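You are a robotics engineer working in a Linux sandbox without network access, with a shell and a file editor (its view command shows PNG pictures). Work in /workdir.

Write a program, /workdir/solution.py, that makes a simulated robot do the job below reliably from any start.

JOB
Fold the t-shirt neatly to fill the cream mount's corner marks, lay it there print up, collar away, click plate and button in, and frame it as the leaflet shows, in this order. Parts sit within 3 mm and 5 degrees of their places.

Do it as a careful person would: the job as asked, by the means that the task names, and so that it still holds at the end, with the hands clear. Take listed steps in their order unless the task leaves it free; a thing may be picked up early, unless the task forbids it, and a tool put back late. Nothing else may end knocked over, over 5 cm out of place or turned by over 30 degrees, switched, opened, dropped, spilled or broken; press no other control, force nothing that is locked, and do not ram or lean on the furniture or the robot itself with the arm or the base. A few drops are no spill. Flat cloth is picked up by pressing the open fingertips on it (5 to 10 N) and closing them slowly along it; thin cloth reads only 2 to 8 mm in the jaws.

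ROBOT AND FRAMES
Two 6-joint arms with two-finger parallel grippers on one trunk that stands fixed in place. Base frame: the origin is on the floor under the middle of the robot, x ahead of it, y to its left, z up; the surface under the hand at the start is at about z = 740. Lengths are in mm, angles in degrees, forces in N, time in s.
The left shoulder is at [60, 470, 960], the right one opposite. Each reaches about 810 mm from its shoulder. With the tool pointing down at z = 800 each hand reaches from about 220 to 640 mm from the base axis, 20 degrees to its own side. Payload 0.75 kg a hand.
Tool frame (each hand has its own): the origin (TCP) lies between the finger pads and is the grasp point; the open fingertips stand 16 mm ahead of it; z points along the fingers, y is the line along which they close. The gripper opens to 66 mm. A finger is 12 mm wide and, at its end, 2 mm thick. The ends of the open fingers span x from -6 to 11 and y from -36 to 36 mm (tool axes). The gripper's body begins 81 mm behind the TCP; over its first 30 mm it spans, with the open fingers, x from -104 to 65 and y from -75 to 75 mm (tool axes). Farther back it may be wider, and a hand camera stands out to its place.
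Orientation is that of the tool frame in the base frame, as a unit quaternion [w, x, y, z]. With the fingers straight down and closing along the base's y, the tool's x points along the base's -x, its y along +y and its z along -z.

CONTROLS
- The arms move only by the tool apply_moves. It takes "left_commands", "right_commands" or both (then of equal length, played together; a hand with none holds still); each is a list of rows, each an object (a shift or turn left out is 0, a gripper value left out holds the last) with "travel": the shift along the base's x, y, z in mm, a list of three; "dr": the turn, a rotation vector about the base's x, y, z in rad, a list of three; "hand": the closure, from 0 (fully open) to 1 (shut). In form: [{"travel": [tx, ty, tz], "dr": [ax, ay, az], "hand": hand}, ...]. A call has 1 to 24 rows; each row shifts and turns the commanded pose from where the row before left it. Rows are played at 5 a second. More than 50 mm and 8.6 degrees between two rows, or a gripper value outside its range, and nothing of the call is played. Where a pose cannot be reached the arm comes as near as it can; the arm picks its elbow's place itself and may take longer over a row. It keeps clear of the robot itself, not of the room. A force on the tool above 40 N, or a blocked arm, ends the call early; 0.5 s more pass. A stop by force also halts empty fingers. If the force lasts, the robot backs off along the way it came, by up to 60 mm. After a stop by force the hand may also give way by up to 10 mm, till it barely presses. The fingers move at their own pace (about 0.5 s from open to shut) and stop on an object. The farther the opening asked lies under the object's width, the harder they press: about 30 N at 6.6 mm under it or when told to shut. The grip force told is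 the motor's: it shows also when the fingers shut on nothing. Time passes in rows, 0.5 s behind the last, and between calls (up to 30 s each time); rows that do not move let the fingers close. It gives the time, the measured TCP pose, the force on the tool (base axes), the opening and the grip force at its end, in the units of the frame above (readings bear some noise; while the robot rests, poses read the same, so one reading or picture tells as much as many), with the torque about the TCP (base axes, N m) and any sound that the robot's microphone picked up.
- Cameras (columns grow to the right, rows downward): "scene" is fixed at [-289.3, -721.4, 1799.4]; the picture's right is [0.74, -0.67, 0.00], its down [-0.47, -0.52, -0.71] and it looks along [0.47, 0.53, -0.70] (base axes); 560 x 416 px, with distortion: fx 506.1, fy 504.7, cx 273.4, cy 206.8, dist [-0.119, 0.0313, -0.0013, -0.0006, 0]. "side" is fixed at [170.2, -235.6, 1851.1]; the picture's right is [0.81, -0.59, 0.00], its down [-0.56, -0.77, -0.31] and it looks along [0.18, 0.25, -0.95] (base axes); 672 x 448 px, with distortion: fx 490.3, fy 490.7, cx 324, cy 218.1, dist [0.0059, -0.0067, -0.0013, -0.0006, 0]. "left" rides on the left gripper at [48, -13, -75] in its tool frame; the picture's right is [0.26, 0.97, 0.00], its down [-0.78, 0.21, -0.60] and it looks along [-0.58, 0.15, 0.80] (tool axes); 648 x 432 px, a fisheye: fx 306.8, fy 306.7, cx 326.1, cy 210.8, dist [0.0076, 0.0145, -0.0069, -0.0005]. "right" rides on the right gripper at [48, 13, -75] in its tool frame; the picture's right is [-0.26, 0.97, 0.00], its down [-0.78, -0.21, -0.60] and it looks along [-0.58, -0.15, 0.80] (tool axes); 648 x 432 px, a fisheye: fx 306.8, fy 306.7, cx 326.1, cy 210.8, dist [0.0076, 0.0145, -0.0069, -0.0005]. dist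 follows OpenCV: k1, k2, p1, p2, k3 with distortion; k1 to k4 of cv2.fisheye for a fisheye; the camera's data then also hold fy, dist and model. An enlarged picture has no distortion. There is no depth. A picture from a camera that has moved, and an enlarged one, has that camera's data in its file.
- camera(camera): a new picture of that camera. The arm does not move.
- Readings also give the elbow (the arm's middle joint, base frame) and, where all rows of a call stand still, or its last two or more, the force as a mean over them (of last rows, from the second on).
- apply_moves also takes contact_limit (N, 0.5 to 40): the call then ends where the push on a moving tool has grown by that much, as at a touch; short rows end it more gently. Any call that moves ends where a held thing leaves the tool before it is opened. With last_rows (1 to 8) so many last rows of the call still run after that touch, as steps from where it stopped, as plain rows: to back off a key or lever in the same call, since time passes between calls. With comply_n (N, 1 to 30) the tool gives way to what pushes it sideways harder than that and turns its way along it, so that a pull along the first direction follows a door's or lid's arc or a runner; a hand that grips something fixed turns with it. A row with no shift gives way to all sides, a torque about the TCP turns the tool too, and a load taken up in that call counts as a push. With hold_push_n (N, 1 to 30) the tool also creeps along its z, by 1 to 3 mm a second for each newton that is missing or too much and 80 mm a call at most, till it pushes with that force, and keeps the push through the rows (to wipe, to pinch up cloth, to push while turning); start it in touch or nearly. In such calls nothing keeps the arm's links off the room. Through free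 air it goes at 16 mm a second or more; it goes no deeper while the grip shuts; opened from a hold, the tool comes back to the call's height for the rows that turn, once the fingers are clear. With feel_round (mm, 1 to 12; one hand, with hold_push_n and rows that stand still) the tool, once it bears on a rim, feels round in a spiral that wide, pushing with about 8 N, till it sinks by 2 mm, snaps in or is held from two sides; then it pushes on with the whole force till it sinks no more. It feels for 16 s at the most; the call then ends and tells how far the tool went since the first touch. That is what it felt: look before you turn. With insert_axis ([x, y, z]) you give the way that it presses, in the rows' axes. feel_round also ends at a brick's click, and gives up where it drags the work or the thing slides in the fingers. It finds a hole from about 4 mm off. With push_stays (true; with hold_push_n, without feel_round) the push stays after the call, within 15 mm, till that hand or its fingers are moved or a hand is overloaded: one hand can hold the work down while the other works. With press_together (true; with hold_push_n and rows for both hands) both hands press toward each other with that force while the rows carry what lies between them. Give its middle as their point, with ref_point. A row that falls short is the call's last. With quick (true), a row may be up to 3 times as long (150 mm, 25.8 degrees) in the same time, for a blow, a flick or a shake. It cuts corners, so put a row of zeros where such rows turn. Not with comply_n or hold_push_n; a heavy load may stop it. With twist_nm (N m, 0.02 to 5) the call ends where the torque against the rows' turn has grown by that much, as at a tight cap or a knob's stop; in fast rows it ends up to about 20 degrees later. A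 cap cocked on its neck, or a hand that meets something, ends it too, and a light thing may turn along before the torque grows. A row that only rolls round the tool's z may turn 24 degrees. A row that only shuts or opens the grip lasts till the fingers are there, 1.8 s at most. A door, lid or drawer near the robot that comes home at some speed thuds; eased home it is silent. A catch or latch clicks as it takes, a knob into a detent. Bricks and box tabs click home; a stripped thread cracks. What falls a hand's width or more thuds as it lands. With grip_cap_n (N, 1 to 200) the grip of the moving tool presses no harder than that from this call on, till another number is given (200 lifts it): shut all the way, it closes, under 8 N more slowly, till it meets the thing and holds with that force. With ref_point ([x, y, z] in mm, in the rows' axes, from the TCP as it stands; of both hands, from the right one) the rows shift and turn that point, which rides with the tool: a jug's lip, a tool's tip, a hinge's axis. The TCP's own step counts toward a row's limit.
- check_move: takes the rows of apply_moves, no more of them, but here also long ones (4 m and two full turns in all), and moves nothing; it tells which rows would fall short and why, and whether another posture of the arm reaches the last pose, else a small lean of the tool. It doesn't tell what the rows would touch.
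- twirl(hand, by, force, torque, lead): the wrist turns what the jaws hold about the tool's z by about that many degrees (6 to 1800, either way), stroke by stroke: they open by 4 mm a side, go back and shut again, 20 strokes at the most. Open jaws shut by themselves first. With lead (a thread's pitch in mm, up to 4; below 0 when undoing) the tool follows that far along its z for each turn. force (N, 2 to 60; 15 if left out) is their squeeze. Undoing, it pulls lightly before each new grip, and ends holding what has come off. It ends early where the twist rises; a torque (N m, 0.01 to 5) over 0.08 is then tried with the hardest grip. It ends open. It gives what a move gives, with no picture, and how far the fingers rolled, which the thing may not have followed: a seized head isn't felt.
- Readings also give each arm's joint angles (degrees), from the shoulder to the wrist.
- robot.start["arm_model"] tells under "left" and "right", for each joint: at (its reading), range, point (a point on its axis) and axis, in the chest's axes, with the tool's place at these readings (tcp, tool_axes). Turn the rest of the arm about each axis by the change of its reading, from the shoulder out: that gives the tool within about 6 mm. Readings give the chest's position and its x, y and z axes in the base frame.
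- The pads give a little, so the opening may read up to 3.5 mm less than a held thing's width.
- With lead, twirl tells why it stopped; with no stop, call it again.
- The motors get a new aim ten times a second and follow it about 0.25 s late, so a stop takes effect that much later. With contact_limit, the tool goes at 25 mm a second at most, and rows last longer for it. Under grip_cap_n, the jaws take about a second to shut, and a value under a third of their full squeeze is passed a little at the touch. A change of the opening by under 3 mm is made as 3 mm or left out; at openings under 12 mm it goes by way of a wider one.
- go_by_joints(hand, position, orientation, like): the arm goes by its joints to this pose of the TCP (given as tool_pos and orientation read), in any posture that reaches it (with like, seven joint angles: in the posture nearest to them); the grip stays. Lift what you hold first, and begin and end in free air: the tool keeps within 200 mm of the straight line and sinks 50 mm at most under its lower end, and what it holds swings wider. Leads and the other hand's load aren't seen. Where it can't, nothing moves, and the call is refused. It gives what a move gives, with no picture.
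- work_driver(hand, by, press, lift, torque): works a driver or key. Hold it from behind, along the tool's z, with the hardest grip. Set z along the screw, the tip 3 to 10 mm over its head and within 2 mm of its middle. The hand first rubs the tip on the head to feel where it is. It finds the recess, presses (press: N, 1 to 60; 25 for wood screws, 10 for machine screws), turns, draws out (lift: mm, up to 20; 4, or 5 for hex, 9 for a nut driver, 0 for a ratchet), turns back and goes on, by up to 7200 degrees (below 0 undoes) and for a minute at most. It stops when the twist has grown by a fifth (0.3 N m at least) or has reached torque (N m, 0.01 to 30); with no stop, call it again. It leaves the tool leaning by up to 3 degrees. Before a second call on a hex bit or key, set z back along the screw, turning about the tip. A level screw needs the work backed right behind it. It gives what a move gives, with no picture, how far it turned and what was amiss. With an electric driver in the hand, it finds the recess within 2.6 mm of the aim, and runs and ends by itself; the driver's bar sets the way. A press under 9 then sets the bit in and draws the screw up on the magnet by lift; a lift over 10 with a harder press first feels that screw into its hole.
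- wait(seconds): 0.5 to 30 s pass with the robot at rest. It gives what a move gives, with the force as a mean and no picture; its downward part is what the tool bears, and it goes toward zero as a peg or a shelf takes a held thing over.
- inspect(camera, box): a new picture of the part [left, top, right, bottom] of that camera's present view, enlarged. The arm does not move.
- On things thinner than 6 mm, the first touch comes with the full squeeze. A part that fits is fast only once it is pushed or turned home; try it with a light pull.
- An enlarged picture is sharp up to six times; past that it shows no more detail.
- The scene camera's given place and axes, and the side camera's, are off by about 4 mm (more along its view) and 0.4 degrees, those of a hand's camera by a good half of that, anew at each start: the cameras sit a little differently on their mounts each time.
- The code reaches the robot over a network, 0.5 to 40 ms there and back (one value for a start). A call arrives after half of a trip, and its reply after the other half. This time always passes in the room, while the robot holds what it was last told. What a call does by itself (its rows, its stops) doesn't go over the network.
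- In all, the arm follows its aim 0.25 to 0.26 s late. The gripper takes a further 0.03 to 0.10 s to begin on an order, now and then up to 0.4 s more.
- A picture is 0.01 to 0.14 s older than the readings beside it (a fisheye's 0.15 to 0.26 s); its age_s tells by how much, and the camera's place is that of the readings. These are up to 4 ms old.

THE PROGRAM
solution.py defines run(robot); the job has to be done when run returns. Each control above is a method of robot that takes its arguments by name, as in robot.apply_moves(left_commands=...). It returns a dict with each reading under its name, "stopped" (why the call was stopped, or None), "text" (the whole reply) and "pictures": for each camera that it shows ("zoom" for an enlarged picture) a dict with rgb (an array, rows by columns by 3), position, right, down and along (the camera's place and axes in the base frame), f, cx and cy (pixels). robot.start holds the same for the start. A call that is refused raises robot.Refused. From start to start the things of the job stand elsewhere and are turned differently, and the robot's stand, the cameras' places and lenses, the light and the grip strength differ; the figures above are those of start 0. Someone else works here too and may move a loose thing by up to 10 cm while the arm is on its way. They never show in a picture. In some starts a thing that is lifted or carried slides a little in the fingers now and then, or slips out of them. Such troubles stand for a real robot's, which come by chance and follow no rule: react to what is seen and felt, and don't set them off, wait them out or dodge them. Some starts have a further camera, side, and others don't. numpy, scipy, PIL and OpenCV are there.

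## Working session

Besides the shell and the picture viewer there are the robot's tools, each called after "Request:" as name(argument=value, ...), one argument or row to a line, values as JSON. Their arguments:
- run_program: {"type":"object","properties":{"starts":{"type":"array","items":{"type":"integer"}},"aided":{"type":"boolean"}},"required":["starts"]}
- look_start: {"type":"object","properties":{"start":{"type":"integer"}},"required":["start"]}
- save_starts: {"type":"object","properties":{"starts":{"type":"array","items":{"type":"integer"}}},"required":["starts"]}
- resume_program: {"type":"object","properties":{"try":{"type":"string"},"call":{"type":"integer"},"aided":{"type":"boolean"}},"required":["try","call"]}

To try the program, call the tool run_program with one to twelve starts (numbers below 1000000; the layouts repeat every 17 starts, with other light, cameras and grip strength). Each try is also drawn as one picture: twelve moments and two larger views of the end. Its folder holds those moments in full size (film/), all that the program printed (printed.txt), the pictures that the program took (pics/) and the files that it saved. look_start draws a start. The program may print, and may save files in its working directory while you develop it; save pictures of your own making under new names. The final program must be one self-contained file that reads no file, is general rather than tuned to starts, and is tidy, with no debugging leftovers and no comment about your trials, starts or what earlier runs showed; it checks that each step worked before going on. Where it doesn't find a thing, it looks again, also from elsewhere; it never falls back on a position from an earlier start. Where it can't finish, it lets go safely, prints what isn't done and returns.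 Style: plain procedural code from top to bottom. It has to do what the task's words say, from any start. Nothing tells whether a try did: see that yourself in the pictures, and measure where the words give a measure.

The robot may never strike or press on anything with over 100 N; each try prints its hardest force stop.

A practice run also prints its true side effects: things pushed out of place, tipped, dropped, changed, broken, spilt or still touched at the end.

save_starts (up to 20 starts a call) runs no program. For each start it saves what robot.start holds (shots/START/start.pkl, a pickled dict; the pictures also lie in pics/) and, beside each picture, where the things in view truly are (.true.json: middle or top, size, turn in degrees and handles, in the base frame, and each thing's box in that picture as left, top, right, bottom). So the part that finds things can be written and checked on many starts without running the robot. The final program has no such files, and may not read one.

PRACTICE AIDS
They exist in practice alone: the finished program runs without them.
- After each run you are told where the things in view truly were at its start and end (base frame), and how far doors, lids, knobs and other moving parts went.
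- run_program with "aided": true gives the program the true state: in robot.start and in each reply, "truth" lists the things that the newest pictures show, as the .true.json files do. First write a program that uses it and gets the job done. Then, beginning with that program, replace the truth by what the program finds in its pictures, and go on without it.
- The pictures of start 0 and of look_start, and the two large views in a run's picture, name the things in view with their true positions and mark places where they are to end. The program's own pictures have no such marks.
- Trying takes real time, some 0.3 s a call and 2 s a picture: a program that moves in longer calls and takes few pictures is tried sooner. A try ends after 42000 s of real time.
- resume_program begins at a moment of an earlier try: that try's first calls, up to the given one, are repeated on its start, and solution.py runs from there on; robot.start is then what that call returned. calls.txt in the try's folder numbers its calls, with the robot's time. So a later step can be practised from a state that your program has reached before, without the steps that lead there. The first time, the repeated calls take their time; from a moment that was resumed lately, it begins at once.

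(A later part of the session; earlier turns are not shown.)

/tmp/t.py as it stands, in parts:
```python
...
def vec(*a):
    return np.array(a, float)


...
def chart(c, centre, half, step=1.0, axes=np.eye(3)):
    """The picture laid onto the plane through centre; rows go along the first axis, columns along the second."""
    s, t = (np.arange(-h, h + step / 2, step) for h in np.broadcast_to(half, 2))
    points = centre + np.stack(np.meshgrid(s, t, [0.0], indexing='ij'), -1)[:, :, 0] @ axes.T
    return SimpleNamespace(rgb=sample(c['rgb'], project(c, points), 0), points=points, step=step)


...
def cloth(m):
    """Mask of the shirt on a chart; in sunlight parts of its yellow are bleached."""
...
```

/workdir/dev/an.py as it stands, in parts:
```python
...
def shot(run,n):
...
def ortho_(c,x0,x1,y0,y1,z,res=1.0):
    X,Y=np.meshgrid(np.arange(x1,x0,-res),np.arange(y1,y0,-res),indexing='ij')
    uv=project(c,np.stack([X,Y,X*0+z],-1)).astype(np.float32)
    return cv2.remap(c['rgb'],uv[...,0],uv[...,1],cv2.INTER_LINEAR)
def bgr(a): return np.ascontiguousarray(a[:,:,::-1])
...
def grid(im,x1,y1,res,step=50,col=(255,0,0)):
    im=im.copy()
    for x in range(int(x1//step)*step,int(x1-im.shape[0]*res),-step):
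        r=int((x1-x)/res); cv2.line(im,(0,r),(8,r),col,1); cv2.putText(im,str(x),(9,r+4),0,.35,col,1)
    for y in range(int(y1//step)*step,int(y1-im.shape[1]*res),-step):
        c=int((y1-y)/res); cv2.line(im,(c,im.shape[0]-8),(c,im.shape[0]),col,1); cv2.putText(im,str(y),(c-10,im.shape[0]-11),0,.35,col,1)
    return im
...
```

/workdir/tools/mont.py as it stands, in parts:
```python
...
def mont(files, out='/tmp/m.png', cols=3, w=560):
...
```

Request:
run_program(
  starts=[646,647,648,649,650,651,652,653,654,655,660,661],
)

```text
start 646: the program ran to its end; ended at 496 s after 330 calls; force stops 0; side effects: none; picture: runs/084_start646/film.png
truly, at the start (base frame, mm): yellow baby t-shirt middle [451.0, 34.0, 763.0], its own corners (two of the hem, then the upper outer ends) [[493.0, -27.0, 775.0], [345.0, 8.0, 742.0], [461.0, 130.0, 741.0], [516.0, -16.0, 767.0]], the middle of its top edge [504.0, -27.0, 742.0], 25% lying open; open box frame middle [418.0, 362.0, 764.0], turned -8.0 degrees; keepsake plate middle [308.0, -364.0, 749.0], turned -121.0 degrees; keepsake button middle [310.0, -100.0, 748.0], turned 101.0 degrees; peg holder middle [233.0, -253.0, 744.0], turned -90.0 degrees; leaflet middle [734.0, 12.0, 873.0], turned -86.0 degrees
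truly, at the end (base frame, mm): yellow baby t-shirt middle [397.0, -253.0, 763.0], its own corners (two of the hem, then the upper outer ends) [[473.0, -242.0, 767.0], [479.0, -257.0, 759.0], [380.0, -262.0, 765.0], [397.0, -203.0, 758.0]], the middle of its top edge [475.0, -252.0, 774.0], 24% lying open; open box frame middle [409.0, -247.0, 764.0], turned -90.0 degrees; keepsake plate middle [291.0, -248.0, 750.0], turned -90.0 degrees; keepsake button middle [529.0, -248.0, 751.0], turned 71.0 degrees
Done.

start 647: the program ran to its end; ended at 620 s after 424 calls; force stops 0; side effects: none; picture: runs/084_start647/film.png
truly, at the start (base frame, mm): yellow baby t-shirt middle [513.0, 73.0, 763.0], its own corners (two of the hem, then the upper outer ends) [[569.0, 24.0, 775.0], [417.0, 23.0, 742.0], [499.0, 169.0, 741.0], [588.0, 41.0, 767.0]], the middle of its top edge [579.0, 28.0, 742.0], 25% lying open; open box frame middle [546.0, 377.0, 764.0], turned -80.0 degrees; keepsake plate middle [593.0, -114.0, 748.0], turned -100.0 degrees; keepsake button middle [363.0, -364.0, 748.0], turned 170.0 degrees; peg holder middle [333.0, -252.0, 744.0], turned -90.0 degrees
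truly, at the end (base frame, mm): yellow baby t-shirt middle [499.0, -247.0, 763.0], its own corners (two of the hem, then the upper outer ends) [[573.0, -231.0, 758.0], [572.0, -271.0, 759.0], [503.0, -328.0, 760.0], [502.0, -208.0, 770.0]], the middle of its top edge [585.0, -245.0, 759.0], 27% lying open; open box frame middle [510.0, -247.0, 764.0], turned -90.0 degrees; keepsake plate middle [391.0, -247.0, 750.0], turned -90.0 degrees; keepsake button middle [629.0, -247.0, 751.0], turned 31.0 degrees
Done.

start 648: the program ran to its end; ended at 1900 s after 995 calls; force stops 0; side effects: none; picture: runs/084_start648/film.png
truly, at the start (base frame, mm): yellow baby t-shirt middle [536.0, 29.0, 763.0], its own corners (two of the hem, then the upper outer ends) [[577.0, -32.0, 775.0], [430.0, 4.0, 742.0], [546.0, 125.0, 741.0], [601.0, -21.0, 767.0]], the middle of its top edge [589.0, -32.0, 742.0], 25% lying open; open box frame middle [466.0, 253.0, 764.0], turned -93.0 degrees; keepsake plate middle [317.0, -222.0, 748.0], turned 51.0 degrees; keepsake button middle [371.0, -127.0, 748.0], turned -29.0 degrees; peg holder middle [333.0, -352.0, 744.0], turned -90.0 degrees; leaflet middle [777.0, -172.0, 873.0], turned -90.0 degrees
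truly, at the end (base frame, mm): yellow baby t-shirt middle [500.0, -340.0, 762.0], its own corners (two of the hem, then the upper outer ends) [[583.0, -331.0, 764.0], [581.0, -353.0, 761.0], [509.0, -387.0, 758.0], [505.0, -302.0, 758.0]], the middle of its top edge [578.0, -350.0, 765.0], 25% lying open; open box frame middle [511.0, -349.0, 764.0], turned -90.0 degrees; keepsake plate middle [391.0, -347.0, 750.0], turned -90.0 degrees; keepsake button middle [629.0, -347.0, 751.0], turned -63.0 degrees
Done.

start 649: the program ran to its end; ended at 438 s after 296 calls; force stops 0; side effects: none; picture: runs/084_start649/film.png
truly, at the start (base frame, mm): yellow baby t-shirt middle [463.0, 123.0, 763.0], its own corners (two of the hem, then the upper outer ends) [[519.0, 74.0, 775.0], [367.0, 73.0, 742.0], [449.0, 219.0, 741.0], [538.0, 91.0, 767.0]], the middle of its top edge [529.0, 78.0, 742.0], 25% lying open; open box frame middle [540.0, 405.0, 764.0], turned -4.0 degrees; keepsake plate middle [397.0, -79.0, 749.0], turned 90.0 degrees; keepsake button middle [275.0, -336.0, 748.0], turned -88.0 degrees; peg holder middle [283.0, -202.0, 744.0], turned -90.0 degrees; leaflet middle [783.0, 54.0, 873.0], turned -92.0 degrees
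truly, at the end (base frame, mm): yellow baby t-shirt middle [450.0, -193.0, 762.0], its own corners (two of the hem, then the upper outer ends) [[537.0, -195.0, 760.0], [522.0, -210.0, 759.0], [438.0, -256.0, 760.0], [457.0, -155.0, 758.0]], the middle of its top edge [533.0, -194.0, 764.0], 24% lying open; open box frame middle [461.0, -198.0, 764.0], turned -90.0 degrees; keepsake plate middle [341.0, -197.0, 750.0], turned -90.0 degrees; keepsake button middle [579.0, -197.0, 751.0], turned -33.0 degrees
Done.

start 650: the program ran to its end; ended at 621 s after 417 calls; force stops 0; side effects: none; picture: runs/084_start650/film.png
truly, at the start (base frame, mm): yellow baby t-shirt middle [513.0, -127.0, 763.0], its own corners (two of the hem, then the upper outer ends) [[569.0, -176.0, 775.0], [417.0, -178.0, 742.0], [499.0, -32.0, 741.0], [588.0, -159.0, 767.0]], the middle of its top edge [579.0, -172.0, 742.0], 25% lying open; open box frame middle [529.0, 120.0, 764.0], turned 92.0 degrees; keepsake plate middle [473.0, -260.0, 748.0], turned -100.0 degrees; keepsake button middle [317.0, -188.0, 748.0], turned -140.0 degrees; peg holder middle [333.0, -453.0, 744.0], turned -90.0 degrees
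truly, at the end (base frame, mm): yellow baby t-shirt middle [500.0, -440.0, 762.0], its own corners (two of the hem, then the upper outer ends) [[573.0, -428.0, 760.0], [573.0, -450.0, 760.0], [499.0, -515.0, 763.0], [510.0, -411.0, 758.0]], the middle of its top edge [584.0, -434.0, 759.0], 25% lying open; open box frame middle [511.0, -447.0, 764.0], turned 90.0 degrees; keepsake plate middle [391.0, -448.0, 750.0], turned -90.0 degrees; keepsake button middle [629.0, -448.0, 751.0], turned 177.0 degrees; peg holder middle [333.0, -453.0, 744.0], turned -90.0 degrees
Done.

start 651: the program ran to its end; ended at 566 s after 397 calls; force stops 0; side effects: none; picture: runs/084_start651/film.png
truly, at the start (base frame, mm): yellow baby t-shirt middle [470.0, -33.0, 763.0], its own corners (two of the hem, then the upper outer ends) [[535.0, -68.0, 774.0], [391.0, -110.0, 752.0], [435.0, 62.0, 741.0], [553.0, -45.0, 767.0]], the middle of its top edge [545.0, -64.0, 742.0], 26% lying open; open box frame middle [450.0, 295.0, 764.0], turned 5.0 degrees; keepsake plate middle [409.0, -146.0, 747.0], turned -103.0 degrees; keepsake button middle [318.0, -327.0, 748.0], turned 86.0 degrees; peg holder middle [283.0, -302.0, 744.0], turned -90.0 degrees; leaflet middle [706.0, 1.0, 873.0], turned -92.0 degrees
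truly, at the end (base frame, mm): yellow baby t-shirt middle [450.0, -299.0, 762.0], its own corners (two of the hem, then the upper outer ends) [[520.0, -291.0, 760.0], [516.0, -333.0, 758.0], [449.0, -321.0, 758.0], [477.0, -259.0, 759.0]], the middle of its top edge [535.0, -294.0, 752.0], 26% lying open; open box frame middle [461.0, -297.0, 764.0], turned -90.0 degrees; keepsake plate middle [341.0, -297.0, 750.0], turned -90.0 degrees; keepsake button middle [579.0, -297.0, 751.0], turned -111.0 degrees
Done.

start 652: the program ran to its end; ended at 487 s after 332 calls; force stops 0; side effects: none; picture: runs/084_start652/film.png
truly, at the start (base frame, mm): yellow baby t-shirt middle [481.0, -27.0, 763.0], its own corners (two of the hem, then the upper outer ends) [[542.0, -68.0, 775.0], [392.0, -89.0, 742.0], [454.0, 67.0, 741.0], [559.0, -48.0, 767.0]], the middle of its top edge [552.0, -63.0, 742.0], 25% lying open; open box frame middle [407.0, 307.0, 764.0], turned 6.0 degrees; keepsake plate middle [336.0, -92.0, 748.0], turned -62.0 degrees; keepsake button middle [340.0, -168.0, 748.0], turned 50.0 degrees; peg holder middle [283.0, -303.0, 744.0], turned -90.0 degrees
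truly, at the end (base frame, mm): yellow baby t-shirt middle [451.0, -295.0, 762.0], its own corners (two of the hem, then the upper outer ends) [[532.0, -278.0, 765.0], [530.0, -302.0, 761.0], [447.0, -330.0, 762.0], [463.0, -242.0, 759.0]], the middle of its top edge [531.0, -299.0, 766.0], 25% lying open; open box frame middle [460.0, -298.0, 764.0], turned 90.0 degrees; keepsake plate middle [341.0, -298.0, 750.0], turned -90.0 degrees; keepsake button middle [579.0, -298.0, 751.0], turned 21.0 degrees
Done.

start 653: the program ran to its end; ended at 512 s after 373 calls; force stops 0; side effects: none; picture: runs/084_start653/film.png
truly, at the start (base frame, mm): yellow baby t-shirt middle [507.0, -26.0, 763.0], its own corners (two of the hem, then the upper outer ends) [[551.0, -85.0, 775.0], [403.0, -55.0, 742.0], [513.0, 71.0, 741.0], [574.0, -72.0, 767.0]], the middle of its top edge [562.0, -84.0, 742.0], 25% lying open; open box frame middle [484.0, 311.0, 764.0], turned -67.0 degrees; keepsake plate middle [329.0, -140.0, 748.0], turned -120.0 degrees; keepsake button middle [292.0, -430.0, 748.0], turned 155.0 degrees; peg holder middle [283.0, -302.0, 744.0], turned -90.0 degrees
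truly, at the end (base frame, mm): yellow baby t-shirt middle [453.0, -294.0, 763.0], its own corners (two of the hem, then the upper outer ends) [[535.0, -280.0, 764.0], [533.0, -296.0, 761.0], [449.0, -318.0, 760.0], [449.0, -271.0, 758.0]], the middle of its top edge [537.0, -295.0, 765.0], 23% lying open; open box frame middle [460.0, -297.0, 764.0], turned -90.0 degrees; keepsake plate middle [341.0, -297.0, 750.0], turned -90.0 degrees; keepsake button middle [579.0, -297.0, 751.0], turned -157.0 degrees
Done.

start 654: the program ran to its end; ended at 383 s after 270 calls; force stops 1, the hardest at 43 N; side effects: none; picture: runs/084_start654/film.png
truly, at the start (base frame, mm): yellow baby t-shirt middle [471.0, -216.0, 763.0], its own corners (two of the hem, then the upper outer ends) [[535.0, -253.0, 774.0], [386.0, -289.0, 745.0], [438.0, -122.0, 741.0], [553.0, -231.0, 767.0]], the middle of its top edge [545.0, -250.0, 742.0], 26% lying open; open box frame middle [428.0, 134.0, 764.0], turned 101.0 degrees; keepsake plate middle [401.0, -323.0, 748.0], turned 39.0 degrees; keepsake button middle [318.0, -117.0, 748.0], turned 48.0 degrees; peg holder middle [283.0, -503.0, 744.0], turned -90.0 degrees
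truly, at the end (base frame, mm): yellow baby t-shirt middle [427.0, 2.0, 760.0], its own corners (two of the hem, then the upper outer ends) [[495.0, -31.0, 770.0], [351.0, -86.0, 742.0], [391.0, 118.0, 748.0], [511.0, -8.0, 769.0]], the middle of its top edge [507.0, -28.0, 742.0], 27% lying open; open box frame middle [431.0, 234.0, 764.0], turned 89.0 degrees; keepsake plate middle [422.0, -754.0, 748.0], turned -38.0 degrees; keepsake button middle [504.0, -680.0, 749.0], turned -31.0 degrees; peg holder middle [283.0, -503.0, 744.0], turned -90.0 degrees
Not done: fold the shirt onto the mount, click the plate in, click the button in, set the frame (the hem could not be taken).

start 655: the program ran to its end; ended at 532 s after 355 calls; force stops 0; side effects: none; picture: runs/084_start655/film.png
truly, at the start (base frame, mm): yellow baby t-shirt middle [558.0, 34.0, 763.0], its own corners (two of the hem, then the upper outer ends) [[622.0, -3.0, 775.0], [474.0, -34.0, 742.0], [525.0, 126.0, 741.0], [638.0, 18.0, 767.0]], the middle of its top edge [632.0, 3.0, 742.0], 25% lying open; open box frame middle [482.0, 337.0, 764.0], turned 70.0 degrees; keepsake plate middle [387.0, -53.0, 748.0], turned -170.0 degrees; keepsake button middle [286.0, -380.0, 748.0], turned -54.0 degrees; peg holder middle [333.0, -253.0, 744.0], turned -90.0 degrees
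truly, at the end (base frame, mm): yellow baby t-shirt middle [498.0, -247.0, 762.0], its own corners (two of the hem, then the upper outer ends) [[586.0, -241.0, 756.0], [590.0, -269.0, 763.0], [500.0, -310.0, 755.0], [497.0, -210.0, 758.0]], the middle of its top edge [574.0, -250.0, 765.0], 25% lying open; open box frame middle [510.0, -247.0, 764.0], turned 90.0 degrees; keepsake plate middle [391.0, -248.0, 750.0], turned -90.0 degrees; keepsake button middle [629.0, -248.0, 751.0], turned 2.0 degrees
Done.

start 660: the program ran to its end; ended at 1341 s after 750 calls; force stops 0; side effects: none; picture: runs/084_start660/film.png
truly, at the start (base frame, mm): yellow baby t-shirt middle [555.0, -116.0, 763.0], its own corners (two of the hem, then the upper outer ends) [[609.0, -166.0, 775.0], [458.0, -164.0, 742.0], [543.0, -19.0, 741.0], [629.0, -149.0, 767.0]], the middle of its top edge [620.0, -163.0, 742.0], 25% lying open; open box frame middle [553.0, 200.0, 764.0], turned -2.0 degrees; keepsake plate middle [393.0, -148.0, 748.0], turned 61.0 degrees; keepsake button middle [359.0, -270.0, 748.0], turned 39.0 degrees; peg holder middle [383.0, -403.0, 744.0], turned -90.0 degrees
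truly, at the end (base frame, mm): yellow baby t-shirt middle [555.0, -391.0, 764.0], its own corners (two of the hem, then the upper outer ends) [[637.0, -371.0, 759.0], [628.0, -454.0, 761.0], [564.0, -429.0, 756.0], [545.0, -368.0, 764.0]], the middle of its top edge [621.0, -401.0, 757.0], 27% lying open; open box frame middle [559.0, -397.0, 764.0], turned -90.0 degrees; keepsake plate middle [441.0, -398.0, 750.0], turned -90.0 degrees; keepsake button middle [679.0, -398.0, 751.0], turned 11.0 degrees; peg holder middle [383.0, -403.0, 744.0], turned -90.0 degrees
Done.

start 661: the program ran to its end; ended at 525 s after 368 calls; force stops 0; side effects: none; picture: runs/084_start661/film.png
truly, at the start (base frame, mm): yellow baby t-shirt middle [501.0, -27.0, 763.0], its own corners (two of the hem, then the upper outer ends) [[560.0, -71.0, 775.0], [409.0, -84.0, 742.0], [480.0, 68.0, 741.0], [579.0, -53.0, 767.0]], the middle of its top edge [571.0, -67.0, 742.0], 25% lying open; open box frame middle [515.0, 319.0, 764.0], turned -91.0 degrees; keepsake plate middle [286.0, -33.0, 748.0], turned -102.0 degrees; keepsake button middle [300.0, -129.0, 748.0], turned 156.0 degrees; peg holder middle [283.0, -302.0, 744.0], turned -90.0 degrees; leaflet middle [754.0, -68.0, 873.0], turned -78.0 degrees
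truly, at the end (base frame, mm): yellow baby t-shirt middle [447.0, -295.0, 762.0], its own corners (two of the hem, then the upper outer ends) [[527.0, -287.0, 760.0], [531.0, -332.0, 764.0], [430.0, -303.0, 764.0], [466.0, -280.0, 763.0]], the middle of its top edge [526.0, -308.0, 769.0], 25% lying open; open box frame middle [461.0, -298.0, 764.0], turned -90.0 degrees; keepsake plate middle [341.0, -297.0, 750.0], turned -90.0 degrees; keepsake button middle [579.0, -297.0, 751.0], turned 119.0 degrees
Done.
```

```bash
cd /workdir; tools/t; md5sum solution.py; tools/seq 84
```

```text
2103 lines; longest 145
1d82f1b7ea7ca104a26e9daafbef7707  solution.py
646 8.4 P169x166 P171x165 P172x164 P172x164
647 Al 7.1 P174x170 P178x164 P177x164
648 8.2 P172x161 P175x179 P176x180 REDO Ur Al 99.8 Ur Al 47. Ul Ar 95.1 Ul Ar 169.7 Ul Ar 39.7 Ul Ar 44.7 Ul Ar 54. SLEEVES STOP#469 STOP#474 50.5 SLEEVES 41.6 SLEEVES STOP#527 15.3 T-1l Al 10.3 P190x190 TUCK P191x175 TUCK P188x173 TUCK P189x170 P178x188 P178x190 REDO Ur STOP#665 Al STOP#680 32.3 SLEEVES 31.4 SLEEVES 8.6 P174x153 P178x163 P178x162 P176x161 P176x160
649 5.6 P169x154 P176x154 P178x155 P178x155
650 6.3 P184x159 SLIPPED P185x160 P176x168 P180x166 P180x166
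651 6.5 P178x169 P175x163 P175x161 P175x161
652 4.5 P172x156 P171x154 P171x155 P171x155
653 6.2 P179x148 P171x147 P172x148 P172x148
654 STOP#122
655 15.5 SLEEVES 10.6 P170x145 P173x146 P173x146 P174x146
660 6.7 P155x153 REDO Ur Al Al 85.1 Ur Al 43.6 Ur Al 34.2 SLEEVES 40.7 Ur Al 29.2 SLEEVES 91.7 Ur Al Ar 17.6 T1r Ar 19.4 STOP#507 P160x179 TUCK P164x172 TUCK P161x170 P172x171 P171x174 P174x175 P173x175
661 9.8 P169x166 P169x172 P169x169 P170x169
```

```bash
cd /workdir; tools/g 84 '.' 654 | grep -v "inspect\|camera\|wait" | cut -c1-150 | awk '/^heap/{f=1} f' | grep -v "^part\|^costs\|^words" | head -75; sed -n 60,101p dev/p_6shirt.py
```

```text
heap [ 382.1 -288.9 745. ] 69.2 [-5.8 -7.8 -5. ] [181.5 15.1 -5. ] [ 4.4 17.8]
#95 {right: 21}  t=126.8 | r [439, -128, 755] e[-2.0, -2.5, 0.2] F[1, 1, 3] g27.2
#96 {right: 1}  t=128.1 | r [442, -125, 756] e[1.4, 0.6, 0.8] F[-9, -9, 2] g26.4
#97 {right: 10}  t=136.0 | r [441, -125, 743] e[0.2, 0.8, 2.0] F[1, 1, 19] g6.0
pinch [(right, ([ 440.8, -125.4, 741. ]), ([0.2, 0.8, 2. ]), 19, 6.0)]
#98 {right: 2}  t=137.4 | r [446, -135, 752] e[-0.0, -1.5, -6.6] F[10, 8, -5] g2.2
#99 {right: 9}  t=139.8 | r [402, 114, 750] e[3.2, -3.7, -3.9] F[1, 2, 4] g2.2
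#100 {right: 4}  t=141.5 | r [389, 109, 781] e[-2.7, 2.4, 0.4] F[12, 19, -4] g30.2
#101 {right: 22}  t=146.5 | r [174, -636, 1047] e[3.8, 4.4, 7.1] F[-2, 4, -5] g30.2
#107 {right: 6}  t=148.9 | r [401, -654, 977] e[1.0, -2.6, -2.9] F[-9, 4, -2] g66.0
#110 {right: 9}  t=152.3 | r [394, -319, 981] e[-3.9, -2.9, 1.2] F[-8, -3, -3] g66.0
#113 {right: 6}  t=155.2 | r [401, -309, 813] e[0.4, 1.5, -5.3] F[1, 1, 3] g46.2
#117 {right: 4}  t=157.7 | r [388, -291, 787] e[-1.1, 2.3, 3.2] F[-4, -5, 2] g33.2
#118 {right: 5}  t=159.3 | r [401, -305, 760] e[3.0, -0.5, 0.6] F[-2, 0, 4] g33.2
#119 {right: 5}  t=160.8 | r [395, -305, 758] e[-3.0, -0.9, -0.8] F[-6, -3, 4] g33.2
#120 {right: 5}  t=162.3 | r [399, -306, 760] e[1.0, -1.0, 1.3] F[-5, -3, 4] g33.2
#121 {right: 4}  t=163.7 | r [402, -309, 749] e[-2.5, 3.7, 6.1] F[-15, -1, 24] g32.4
down [-0.5 -0.3 -6.8] 748.6 [ 17.9 -22.3]
#122 {right: 5}  t=164.7 | r [408, -315, 749] e[2.9, -2.3, 6.4] F[3, -1, 0] g31.6 [stopped in row 3 (right hand): the force on the tool passed its lim
MISSED 31.6
#123 {right: 3}  t=166.6 | r [405, -312, 808] e[-2.8, 3.2, -0.7] F[0, -1, -5] g45.2
#124 {right: 12}  t=169.6 | r [163, -639, 1041] e[-6.8, 0.6, 1.2] F[-1, 4, -4] g45.2
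#128 {right: 7}  t=171.7 | r [402, -649, 981] e[2.0, 2.4, 1.5] F[-9, 4, -2] g66.0
#131 {right: 8}  t=174.9 | r [397, -316, 980] e[-0.8, 0.0, 0.4] F[-8, -3, -3] g66.0
#134 {right: 6}  t=177.8 | r [404, -312, 815] e[1.3, -1.8, -3.2] F[1, 1, 4] g46.2
#138 {right: 4}  t=180.3 | r [389, -291, 784] e[-0.9, 2.3, -0.1] F[-5, -5, 4] g33.2
#139 {right: 5}  t=181.9 | r [399, -306, 759] e[-0.1, -1.9, 0.0] F[-6, -4, 4] g33.2
#140 {right: 5}  t=183.4 | r [400, -304, 760] e[1.1, -0.1, 0.6] F[-5, -4, 4] g33.2
#141 {right: 5}  t=184.9 | r [400, -304, 758] e[1.0, 0.0, -1.0] F[-6, -4, 4] g33.2
#142 {right: 4}  t=186.3 | r [405, -308, 749] e[-1.6, 3.7, 6.6] F[-10, -1, 17] g32.8
down [-1.8 -0.4 -7.4] 749.1 [ 17.8 -22.4]
#143 {right: 5}  t=187.8 | r [411, -312, 746] e[4.9, -0.1, 3.7] F[-11, -4, 23] g18.8
#144 {right: 5}  t=189.3 | r [403, -316, 775] e[-3.1, -4.2, -11.6] F[3, 4, -7] g18.8
#147 {right: 14}  t=193.8 | r [427, -758, 761] e[-1.6, -1.3, -0.4] F[-3, 2, 4] g18.8
#148 {right: 5}  t=195.3 | r [431, -756, 753] e[1.6, 0.2, 1.9] F[-6, 6, 3] g18.8
#149 {right: 4}  t=196.6 | r [431, -757, 746] e[0.4, -0.6, 1.4] F[-3, 4, 5] g18.8
stood [ 2. -0.4 -0.6] [ 0.6 -0.4]
#150 {right: 9}  t=199.4 | r [429, -756, 789] e[-1.5, -0.2, -4.2] F[1, 0, -6] g39.8
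#151 {right: 10}  t=201.9 | r [177, -638, 1043] e[6.6, 1.9, 2.9] F[2, 0, -2] g39.8
#153 {right: 10}  t=204.5 | r [425, -757, 818] e[-3.6, -4.1, -0.9] F[-9, 6, 1] g45.8
#157 {right: 10}  t=208.3 | r [170, -638, 1040] e[0.4, 1.7, 0.2] F[2, -1, -1] g45.8
#159 {right: 11}  t=211.1 | r [494, -660, 817] e[-2.5, 2.3, -0.4] F[-9, 4, 2] g45.8
#163 {right: 11}  t=215.0 | r [170, -641, 1040] e[0.3, -0.6, -0.5] F[0, 1, -6] g45.8
#165 {left: 20}  t=219.8 | l [341, -22, 1092] e[-3.2, -0.2, -7.9] F[-3, 8, -3] g66.0
#168 {left: 18, right: 18}  t=225.1 | l [178, 636, 1043] e[7.6, -4.1, 2.6] F[-2, -4, -5] g66.0 | r [170, -640, 1041] e[-0.4, -0.4, 0.9] F[-3, 3, -4] g
#169 {left: 2, right: 2}  t=226.1 | l [169, 640, 1039] e[-1.2, 0.2, -0.6] F[0, -2, -1] g66.0 | r [169, -639, 1037] e[-0.8, 0.7, -2.7] F[3, -3, 4] g45.
#171 {left: 13}  t=229.3 | l [305, 193, 1101] e[-1.2, 0.5, 1.3] F[-7, 8, -6] g66.0
#174 {left: 14, right: 14}  t=233.7 | l [169, 639, 1039] e[-1.0, -0.9, -0.6] F[-3, -4, -4] g66.0 | r [171, -641, 1041] e[0.9, -1.1, 1.0] F[-1, -1, -4]
heap [492.2 133. 745. ] -76.8 [ 6.5 2.2 -5. ] [170.6 -17. -5. ] [ 7.7 25.2]
#175 {left: 22}  t=238.8 | l [488, 117, 828] e[-1.1, 1.5, -1.9] F[-13, 11, 0] g37.0
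moved 29
#177 {left: 4}  t=240.4 | l [491, 114, 859] e[1.7, -1.5, -1.0] F[0, -1, -5] g30.0
#178 {left: 23}  t=245.6 | l [168, 641, 1041] e[-2.0, 1.3, 1.3] F[-3, -4, -5] g30.0
#182 {right: 10}  t=248.6 | r [429, -753, 817] e[0.4, -0.5, -1.9] F[-9, 7, 1] g45.8
#186 {right: 10}  t=252.4 | r [174, -640, 1039] e[3.7, -0.2, -0.8] F[0, 1, -4] g45.8
#188 {right: 11}  t=255.2 | r [491, -658, 821] e[-5.5, 5.0, 2.8] F[-11, 3, 1] g45.8
#192 {right: 9}  t=258.7 | r [171, -643, 1037] e[1.1, -3.3, -3.2] F[0, 1, -5] g45.8
#194 {left: 20}  t=263.5 | l [342, -21, 1098] e[-1.4, 1.3, -2.4] F[-1, 3, 1] g64.0
#197 {left: 19, right: 19}  t=268.9 | l [171, 642, 1042] e[1.2, 1.8, 2.4] F[-3, -4, -5] g64.0 | r [169, -640, 1041] e[-0.7, -0.0, 1.0] F[1, 1, -3] g45
#198 {left: 2, right: 2}  t=269.9 | l [171, 641, 1039] e[0.6, 1.2, -1.3] F[0, 5, 2] g64.0 | r [169, -639, 1039] e[-1.0, 0.9, -1.4] F[1, -5, 4] g45.8
#200 {left: 13}  t=273.1 | l [309, 193, 1101] e[3.0, -0.1, 1.4] F[-7, 8, -7] g64.0
#203 {left: 13, right: 13}  t=277.3 | l [169, 638, 1041] e[-1.0, -2.1, 0.9] F[-3, -5, -5] g64.0 | r [172, -641, 1042] e[1.5, -1.1, 1.7] F[-2, 3, -5] g
heap [470.1 124.3 745. ] -63.3 [26.4 10.3 -5. ] [154.1 -19.5 -5. ] [ 8.9 21.8]
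#204 {left: 21}  t=282.3 | l [488, 94, 826] e[0.6, 1.6, -4.5] F[-15, 13, 1] g36.0
moved 25
#206 {left: 4}  t=283.9 | l [488, 92, 857] e[0.4, -0.6, -2.9] F[1, 1, -6] g30.0
#207 {left: 21}  t=288.6 | l [171, 640, 1042] e[0.7, 0.1, 2.3] F[-2, -5, -5] g30.0
#211 {right: 10}  t=291.7 | r [430, -752, 811] e[1.1, 1.1, -7.0] F[-9, 6, 2] g45.8
#215 {right: 10}  t=295.7 | r [166, -644, 1049] e[-3.6, -4.4, 8.5] F[1, 0, -3] g45.8
#217 {right: 11}  t=298.5 | r [499, -663, 814] e[2.5, -0.3, -3.5] F[-9, 3, 2] g45.8
#221 {right: 11}  t=302.4 | r [171, -637, 1039] e[1.0, 3.0, -1.0] F[0, 2, -5] g45.8
#223 {left: 20}  t=307.1 | l [342, -18, 1095] e[-2.2, 3.4, -4.6] F[-6, 11, -5] g64.0
#226 {left: 19, right: 19}  t=312.5 | l [172, 636, 1046] e[2.4, -4.2, 6.0] F[-3, -4, -4] g64.0 | r [169, -641, 1041] e[-1.4, -1.2, 0.9] F[0, 4, -4] g4
#227 {left: 2, right: 2}  t=313.5 | l [168, 640, 1038] e[-1.9, 0.3, -2.3] F[3, 0, 4] g64.0 | r [169, -639, 1038] e[-0.7, 0.6, -1.6] F[-2, -2, 4] g45.8
#229 {left: 13}  t=316.7 | l [307, 195, 1098] e[0.8, 1.6, -1.7] F[-7, 8, -8] g64.0
        fits.append(SimpleNamespace(origin=origin, R=R, misses=misses))
    return min(fits, key=lambda fit: np.minimum(fit.misses, 25).mean())


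def centred(line, model, yaws):
    return [(line.mean(0) - about_up(yaw) @ model.mean(0), about_up(yaw)) for yaw in yaws]


def farthest(line, near, direction, within=30):
    """The outline's tip in a direction, among its points near a place."""
    distance = np.linalg.norm((line - near)[:, :2], axis=1)
    points = line[distance < max(within, distance.min() + 5)]
    reach = points @ unit(direction)
    return points[reach > reach.max() - 1.5].mean(0)


HEAP = along(vec([0, 2], [-24, -36], [-22, -59], [55, -148], [96, -156], [127, -151], [171, -107], [180, -60], [171, 1],
                 [134, -1], [62, -13], [36, -24]))
FOLD = 69.0
FLAT = along(mirrored(vec([0, 126], [198, 130], [200, 156], [260, 156], [290, 140], [345, 42], [332, 18])))


def find_heap():
    """The heap's pose, the hem corner that sticks out of it and its sleeve tip."""
    S.watched = find_shirt(on_mount(-20, 300, TABLE + 5), (200, 320), 2.0).line.mean(0)
    stand_back(*HANDS)
    line = find_shirt(S.watched, 170).line
    heap = fit_shape(line, HEAP, centred(line, HEAP, range(0, 360, 20)))
    heap.line, heap.yaw = line, angle_of(heap.R[:, 0])
    heap.corner = level(farthest(line, heap.origin, heap.R @ heading(130)))
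    heap.sleeve = level(farthest(line, on_shirt(heap, 180, 0), heap.R @ heading(50), 45))
    say('heap', heap.origin, round(heap.yaw, 1), (heap.corner - heap.origin) @ heap.R, (heap.sleeve - heap.origin) @ heap.R, np.percentile(heap.misses, [50, 90]))
    return heap


def has_moved(heap):
    """Whether cloth shows well outside the outline that the heap had."""
    m = chart(view(fixed_cameras()[0], heap.line.mean(0), 220), heap.line.mean(0), 220, 2.0)
    before = heap.line[:, :2].astype(np.float32)
    line = np.vstack([heap.line] + [each for each in outlines(m, cloth(m)) if area(each) > 3000])
    outside = [cv2.pointPolygonTest(before, (float(x), float(y)), True) < -10 for x, y, _ in line[::3]]
    say('moved', sum(outside))
```

```bash
cd /workdir; cat > /tmp/a.py <<'EOF'
exec(open('/workdir/dev/an.py').read())
run='084_start654'; ims=[]
for n in (170,173,202):
    try: c=shot(run,n)
    except Exception as e: print(n,e); continue
    im=bgr(ortho_(c,280,600,-160,200,745,0.8)); im=grid(im,600,200,0.8); cv2.putText(im,'%d %s'%(n,c['_name']),(150,16),0,.5,(0,0,255),1); ims.append(im)
    m=chart(c,vec(440,20,745),(160,180),1.0); k=cloth(m)[::-1,::-1]; im=bgr(m.rgb[::-1,::-1]).copy(); im[k]=im[k]*0.5+(100,0,100); ims.append(im)
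mont(ims,cols=4,w=330)
EOF
python3 /tmp/a.py; grep -n "^#9[0-4] \|^#1[67][0-9] " runs/084_start654/log.txt | cut -c1-90 | grep "camera\|inspect"
```

```text
98:#90 inspect {'camera': 'scene', 'box': [127, 146, 393, 314]} real 0.6/123
100:#92 inspect {'camera': 'scene', 'box': [198, 163, 326, 243]} real 0.6/124
102:#93 camera {'camera': 'scene'} real 0.7/125
103:#94 inspect {'camera': 'scene', 'box': [107, 239, 353, 416]} real 0.8/126
181:#161 camera {'camera': 'right'} real 0.8/474
182:#162 inspect {'camera': 'right', 'box': [201, 7, 417, 199]} real 0.8/475
186:#164 inspect {'camera': 'scene', 'box': [127, 146, 393, 314]} real 0.5/477
189:#167 camera {'camera': 'left'} real 0.8/482
192:#170 inspect {'camera': 'scene', 'box': [174, 219, 333, 342]} real 0.5/486
195:#173 camera {'camera': 'left'} real 0.8/490
199:#176 inspect {'camera': 'scene', 'box': [138, 215, 352, 386]} real 0.6/496
203:#179 camera {'camera': 'scene'} real 0.6/502
```

View /tmp/m.png

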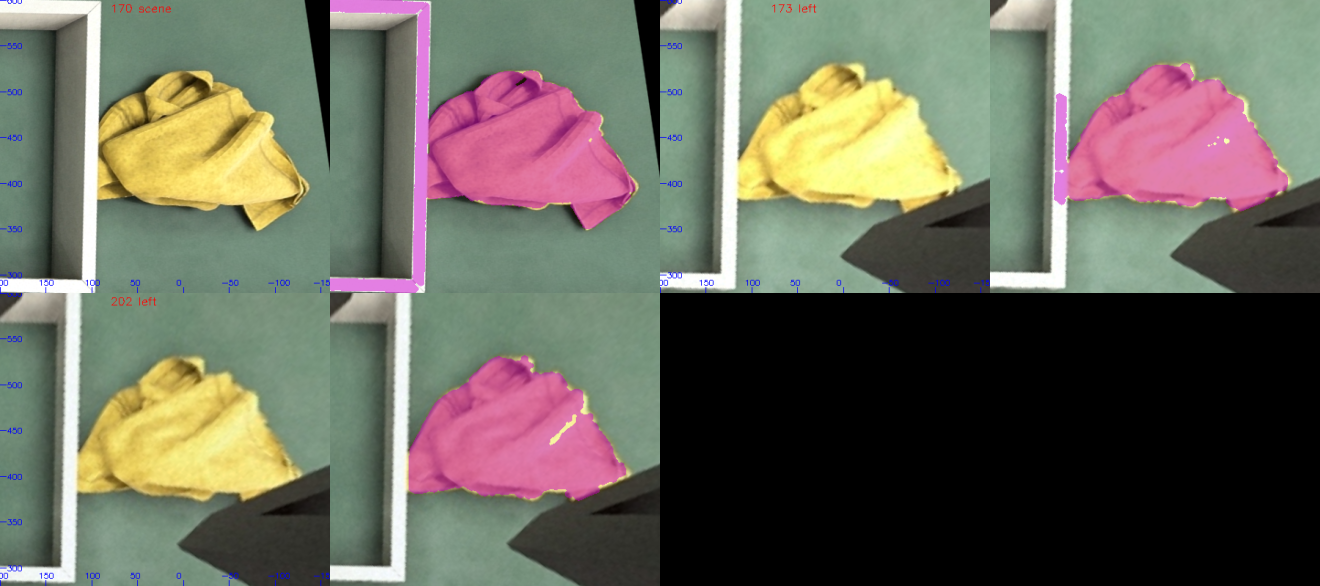

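```bash
cd /workdir; grep -n "cloth(m)\|find_shirt(\|S.watched" dev/p_2calib.py dev/p_1vision.py; grep -n "def off_box" -A8 dev/p_*.py; sed -n 160,222p dev/p_2calib.py; tools/pk 84
```

```text
dev/p_2calib.py:169:    watched = [S.watched + vec(x, y, 0) for x in (-170, 0, 170) for y in (-170, 0, 170)]
dev/p_2calib.py:191:    S.watched = vec(470, -250, TABLE)
dev/p_2calib.py:199:    S.watched, sightings = S.mount, []
dev/p_1vision.py:158:def off_box(half):
dev/p_1vision.py-159-    return lambda q: (abs(q[..., :2]) - half).max(-1)
dev/p_1vision.py-160-
dev/p_1vision.py-161-
dev/p_1vision.py-162-def best_match(m, mask, bands, reach, turn_step):
dev/p_1vision.py-163-    """Where and how turned a pattern matches a mask best. bands gives its parts, each with what a full cover of it scores."""
dev/p_1vision.py-164-    s = np.arange(-reach, reach + m.step / 2, m.step)
dev/p_1vision.py-165-    grid = np.stack(np.meshgrid(s, s, [0.0], indexing='ij'), -1)[:, :, 0]
dev/p_1vision.py-166-    best = SimpleNamespace(score=-np.inf)
    elbow, wrist, _ = posture(hand, tip, attitude())
    eye = S.cameras[name]['position']
    arm = np.vstack([np.linspace(a, b, 8) for a, b in ((shoulder(hand), elbow), (elbow, wrist), (wrist, tip))])
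    return np.linalg.norm(np.cross((arm - eye)[:, None], [unit(p - eye) for p in points]), axis=2).min()


def rest(hand):
    """The waypoint where a hand is out of the cameras' way, above all the overhead one's to the place being watched."""
    table = [vec(x, y, TABLE) for x in (250, 420, 600) for y in range(-450, 301, 75)]
    watched = [S.watched + vec(x, y, 0) for x in (-170, 0, 170) for y in (-170, 0, 170)]
    needs = ((4, watched, fixed_cameras()[0]), (1, table, fixed_cameras()[0]), (0.8, watched, fixed_cameras()[-1]))
    stands = ((170, 640, 1040), (70, 680, 1040), (260, 850, 950), (70, 910, 950), (330, 600, 1000), (480, 680, 950), (380, 880, 950))
    tip = max((vec(x, y * SIDE[hand], z) for x, y, z in stands),
              key=lambda each: sum(worth * min(clearance(hand, each, points, name), 80) for worth, points, name in needs))
    return way(tip, attitude(bearing(hand, tip) - 27 * SIDE[hand]))


def stand_back(*hands):
    move([{h: way(level(aim_of(h), max(aim_of(h)[2], 860))) for h in hands}, {h: rest(h) for h in hands}])


def look_over(hand, place, yaw):
    """A picture by a hand's camera from high over a place. The hands then stand back."""
    go(hand, way(level(place, 1100), attitude(yaw), 66), way())
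    c = picture(hand)
    stand_back(*HANDS)
    return c


def calibrate():
    """Finds the mount and, by it, the errors of cameras and arms. A second fixed camera that cannot see it is not used."""
    S.watched = vec(470, -250, TABLE)
    go_both([rest(h) for h in HANDS], [way(), way()])
    for name in 2 * fixed_cameras():
        S.mount = spot_mount(picture(name), vec(480, -100, BOARD), (340, 700))
        if S.mount is not None:
            break
    else:
        raise Stuck('the mount was not found')
    S.watched, sightings = S.mount, []
    for h in ('right', 'left'):
        sightings += sightings_by(h)
        go(h, rest(h))
    for name in fixed_cameras():
        sighting = sight_mount_afar(view(name, S.mount, 200))
        if sighting is not None:
            sightings.append((name, 1, np.eye(6), sighting.off, sighting.covariance))
        elif name != fixed_cameras()[0]:
            say('DROPPED', name)
            del S.cameras[name]
    solve_errors(sightings)


def two_views(centre, half):
    """Pictures of a place by the mount from two sides. If there is one fixed camera only, the right hand's helps out."""
    pictures = [view(name, centre, half) for name in fixed_cameras()]
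    if len(pictures) > 1:
        return pictures
    if norm(aim_of('right') - centre) < half:
        return pictures + [picture('right')]
    pictures.append(look_from('right', lookouts('right')[1]))
    stand_back('right')
    return pictures
```

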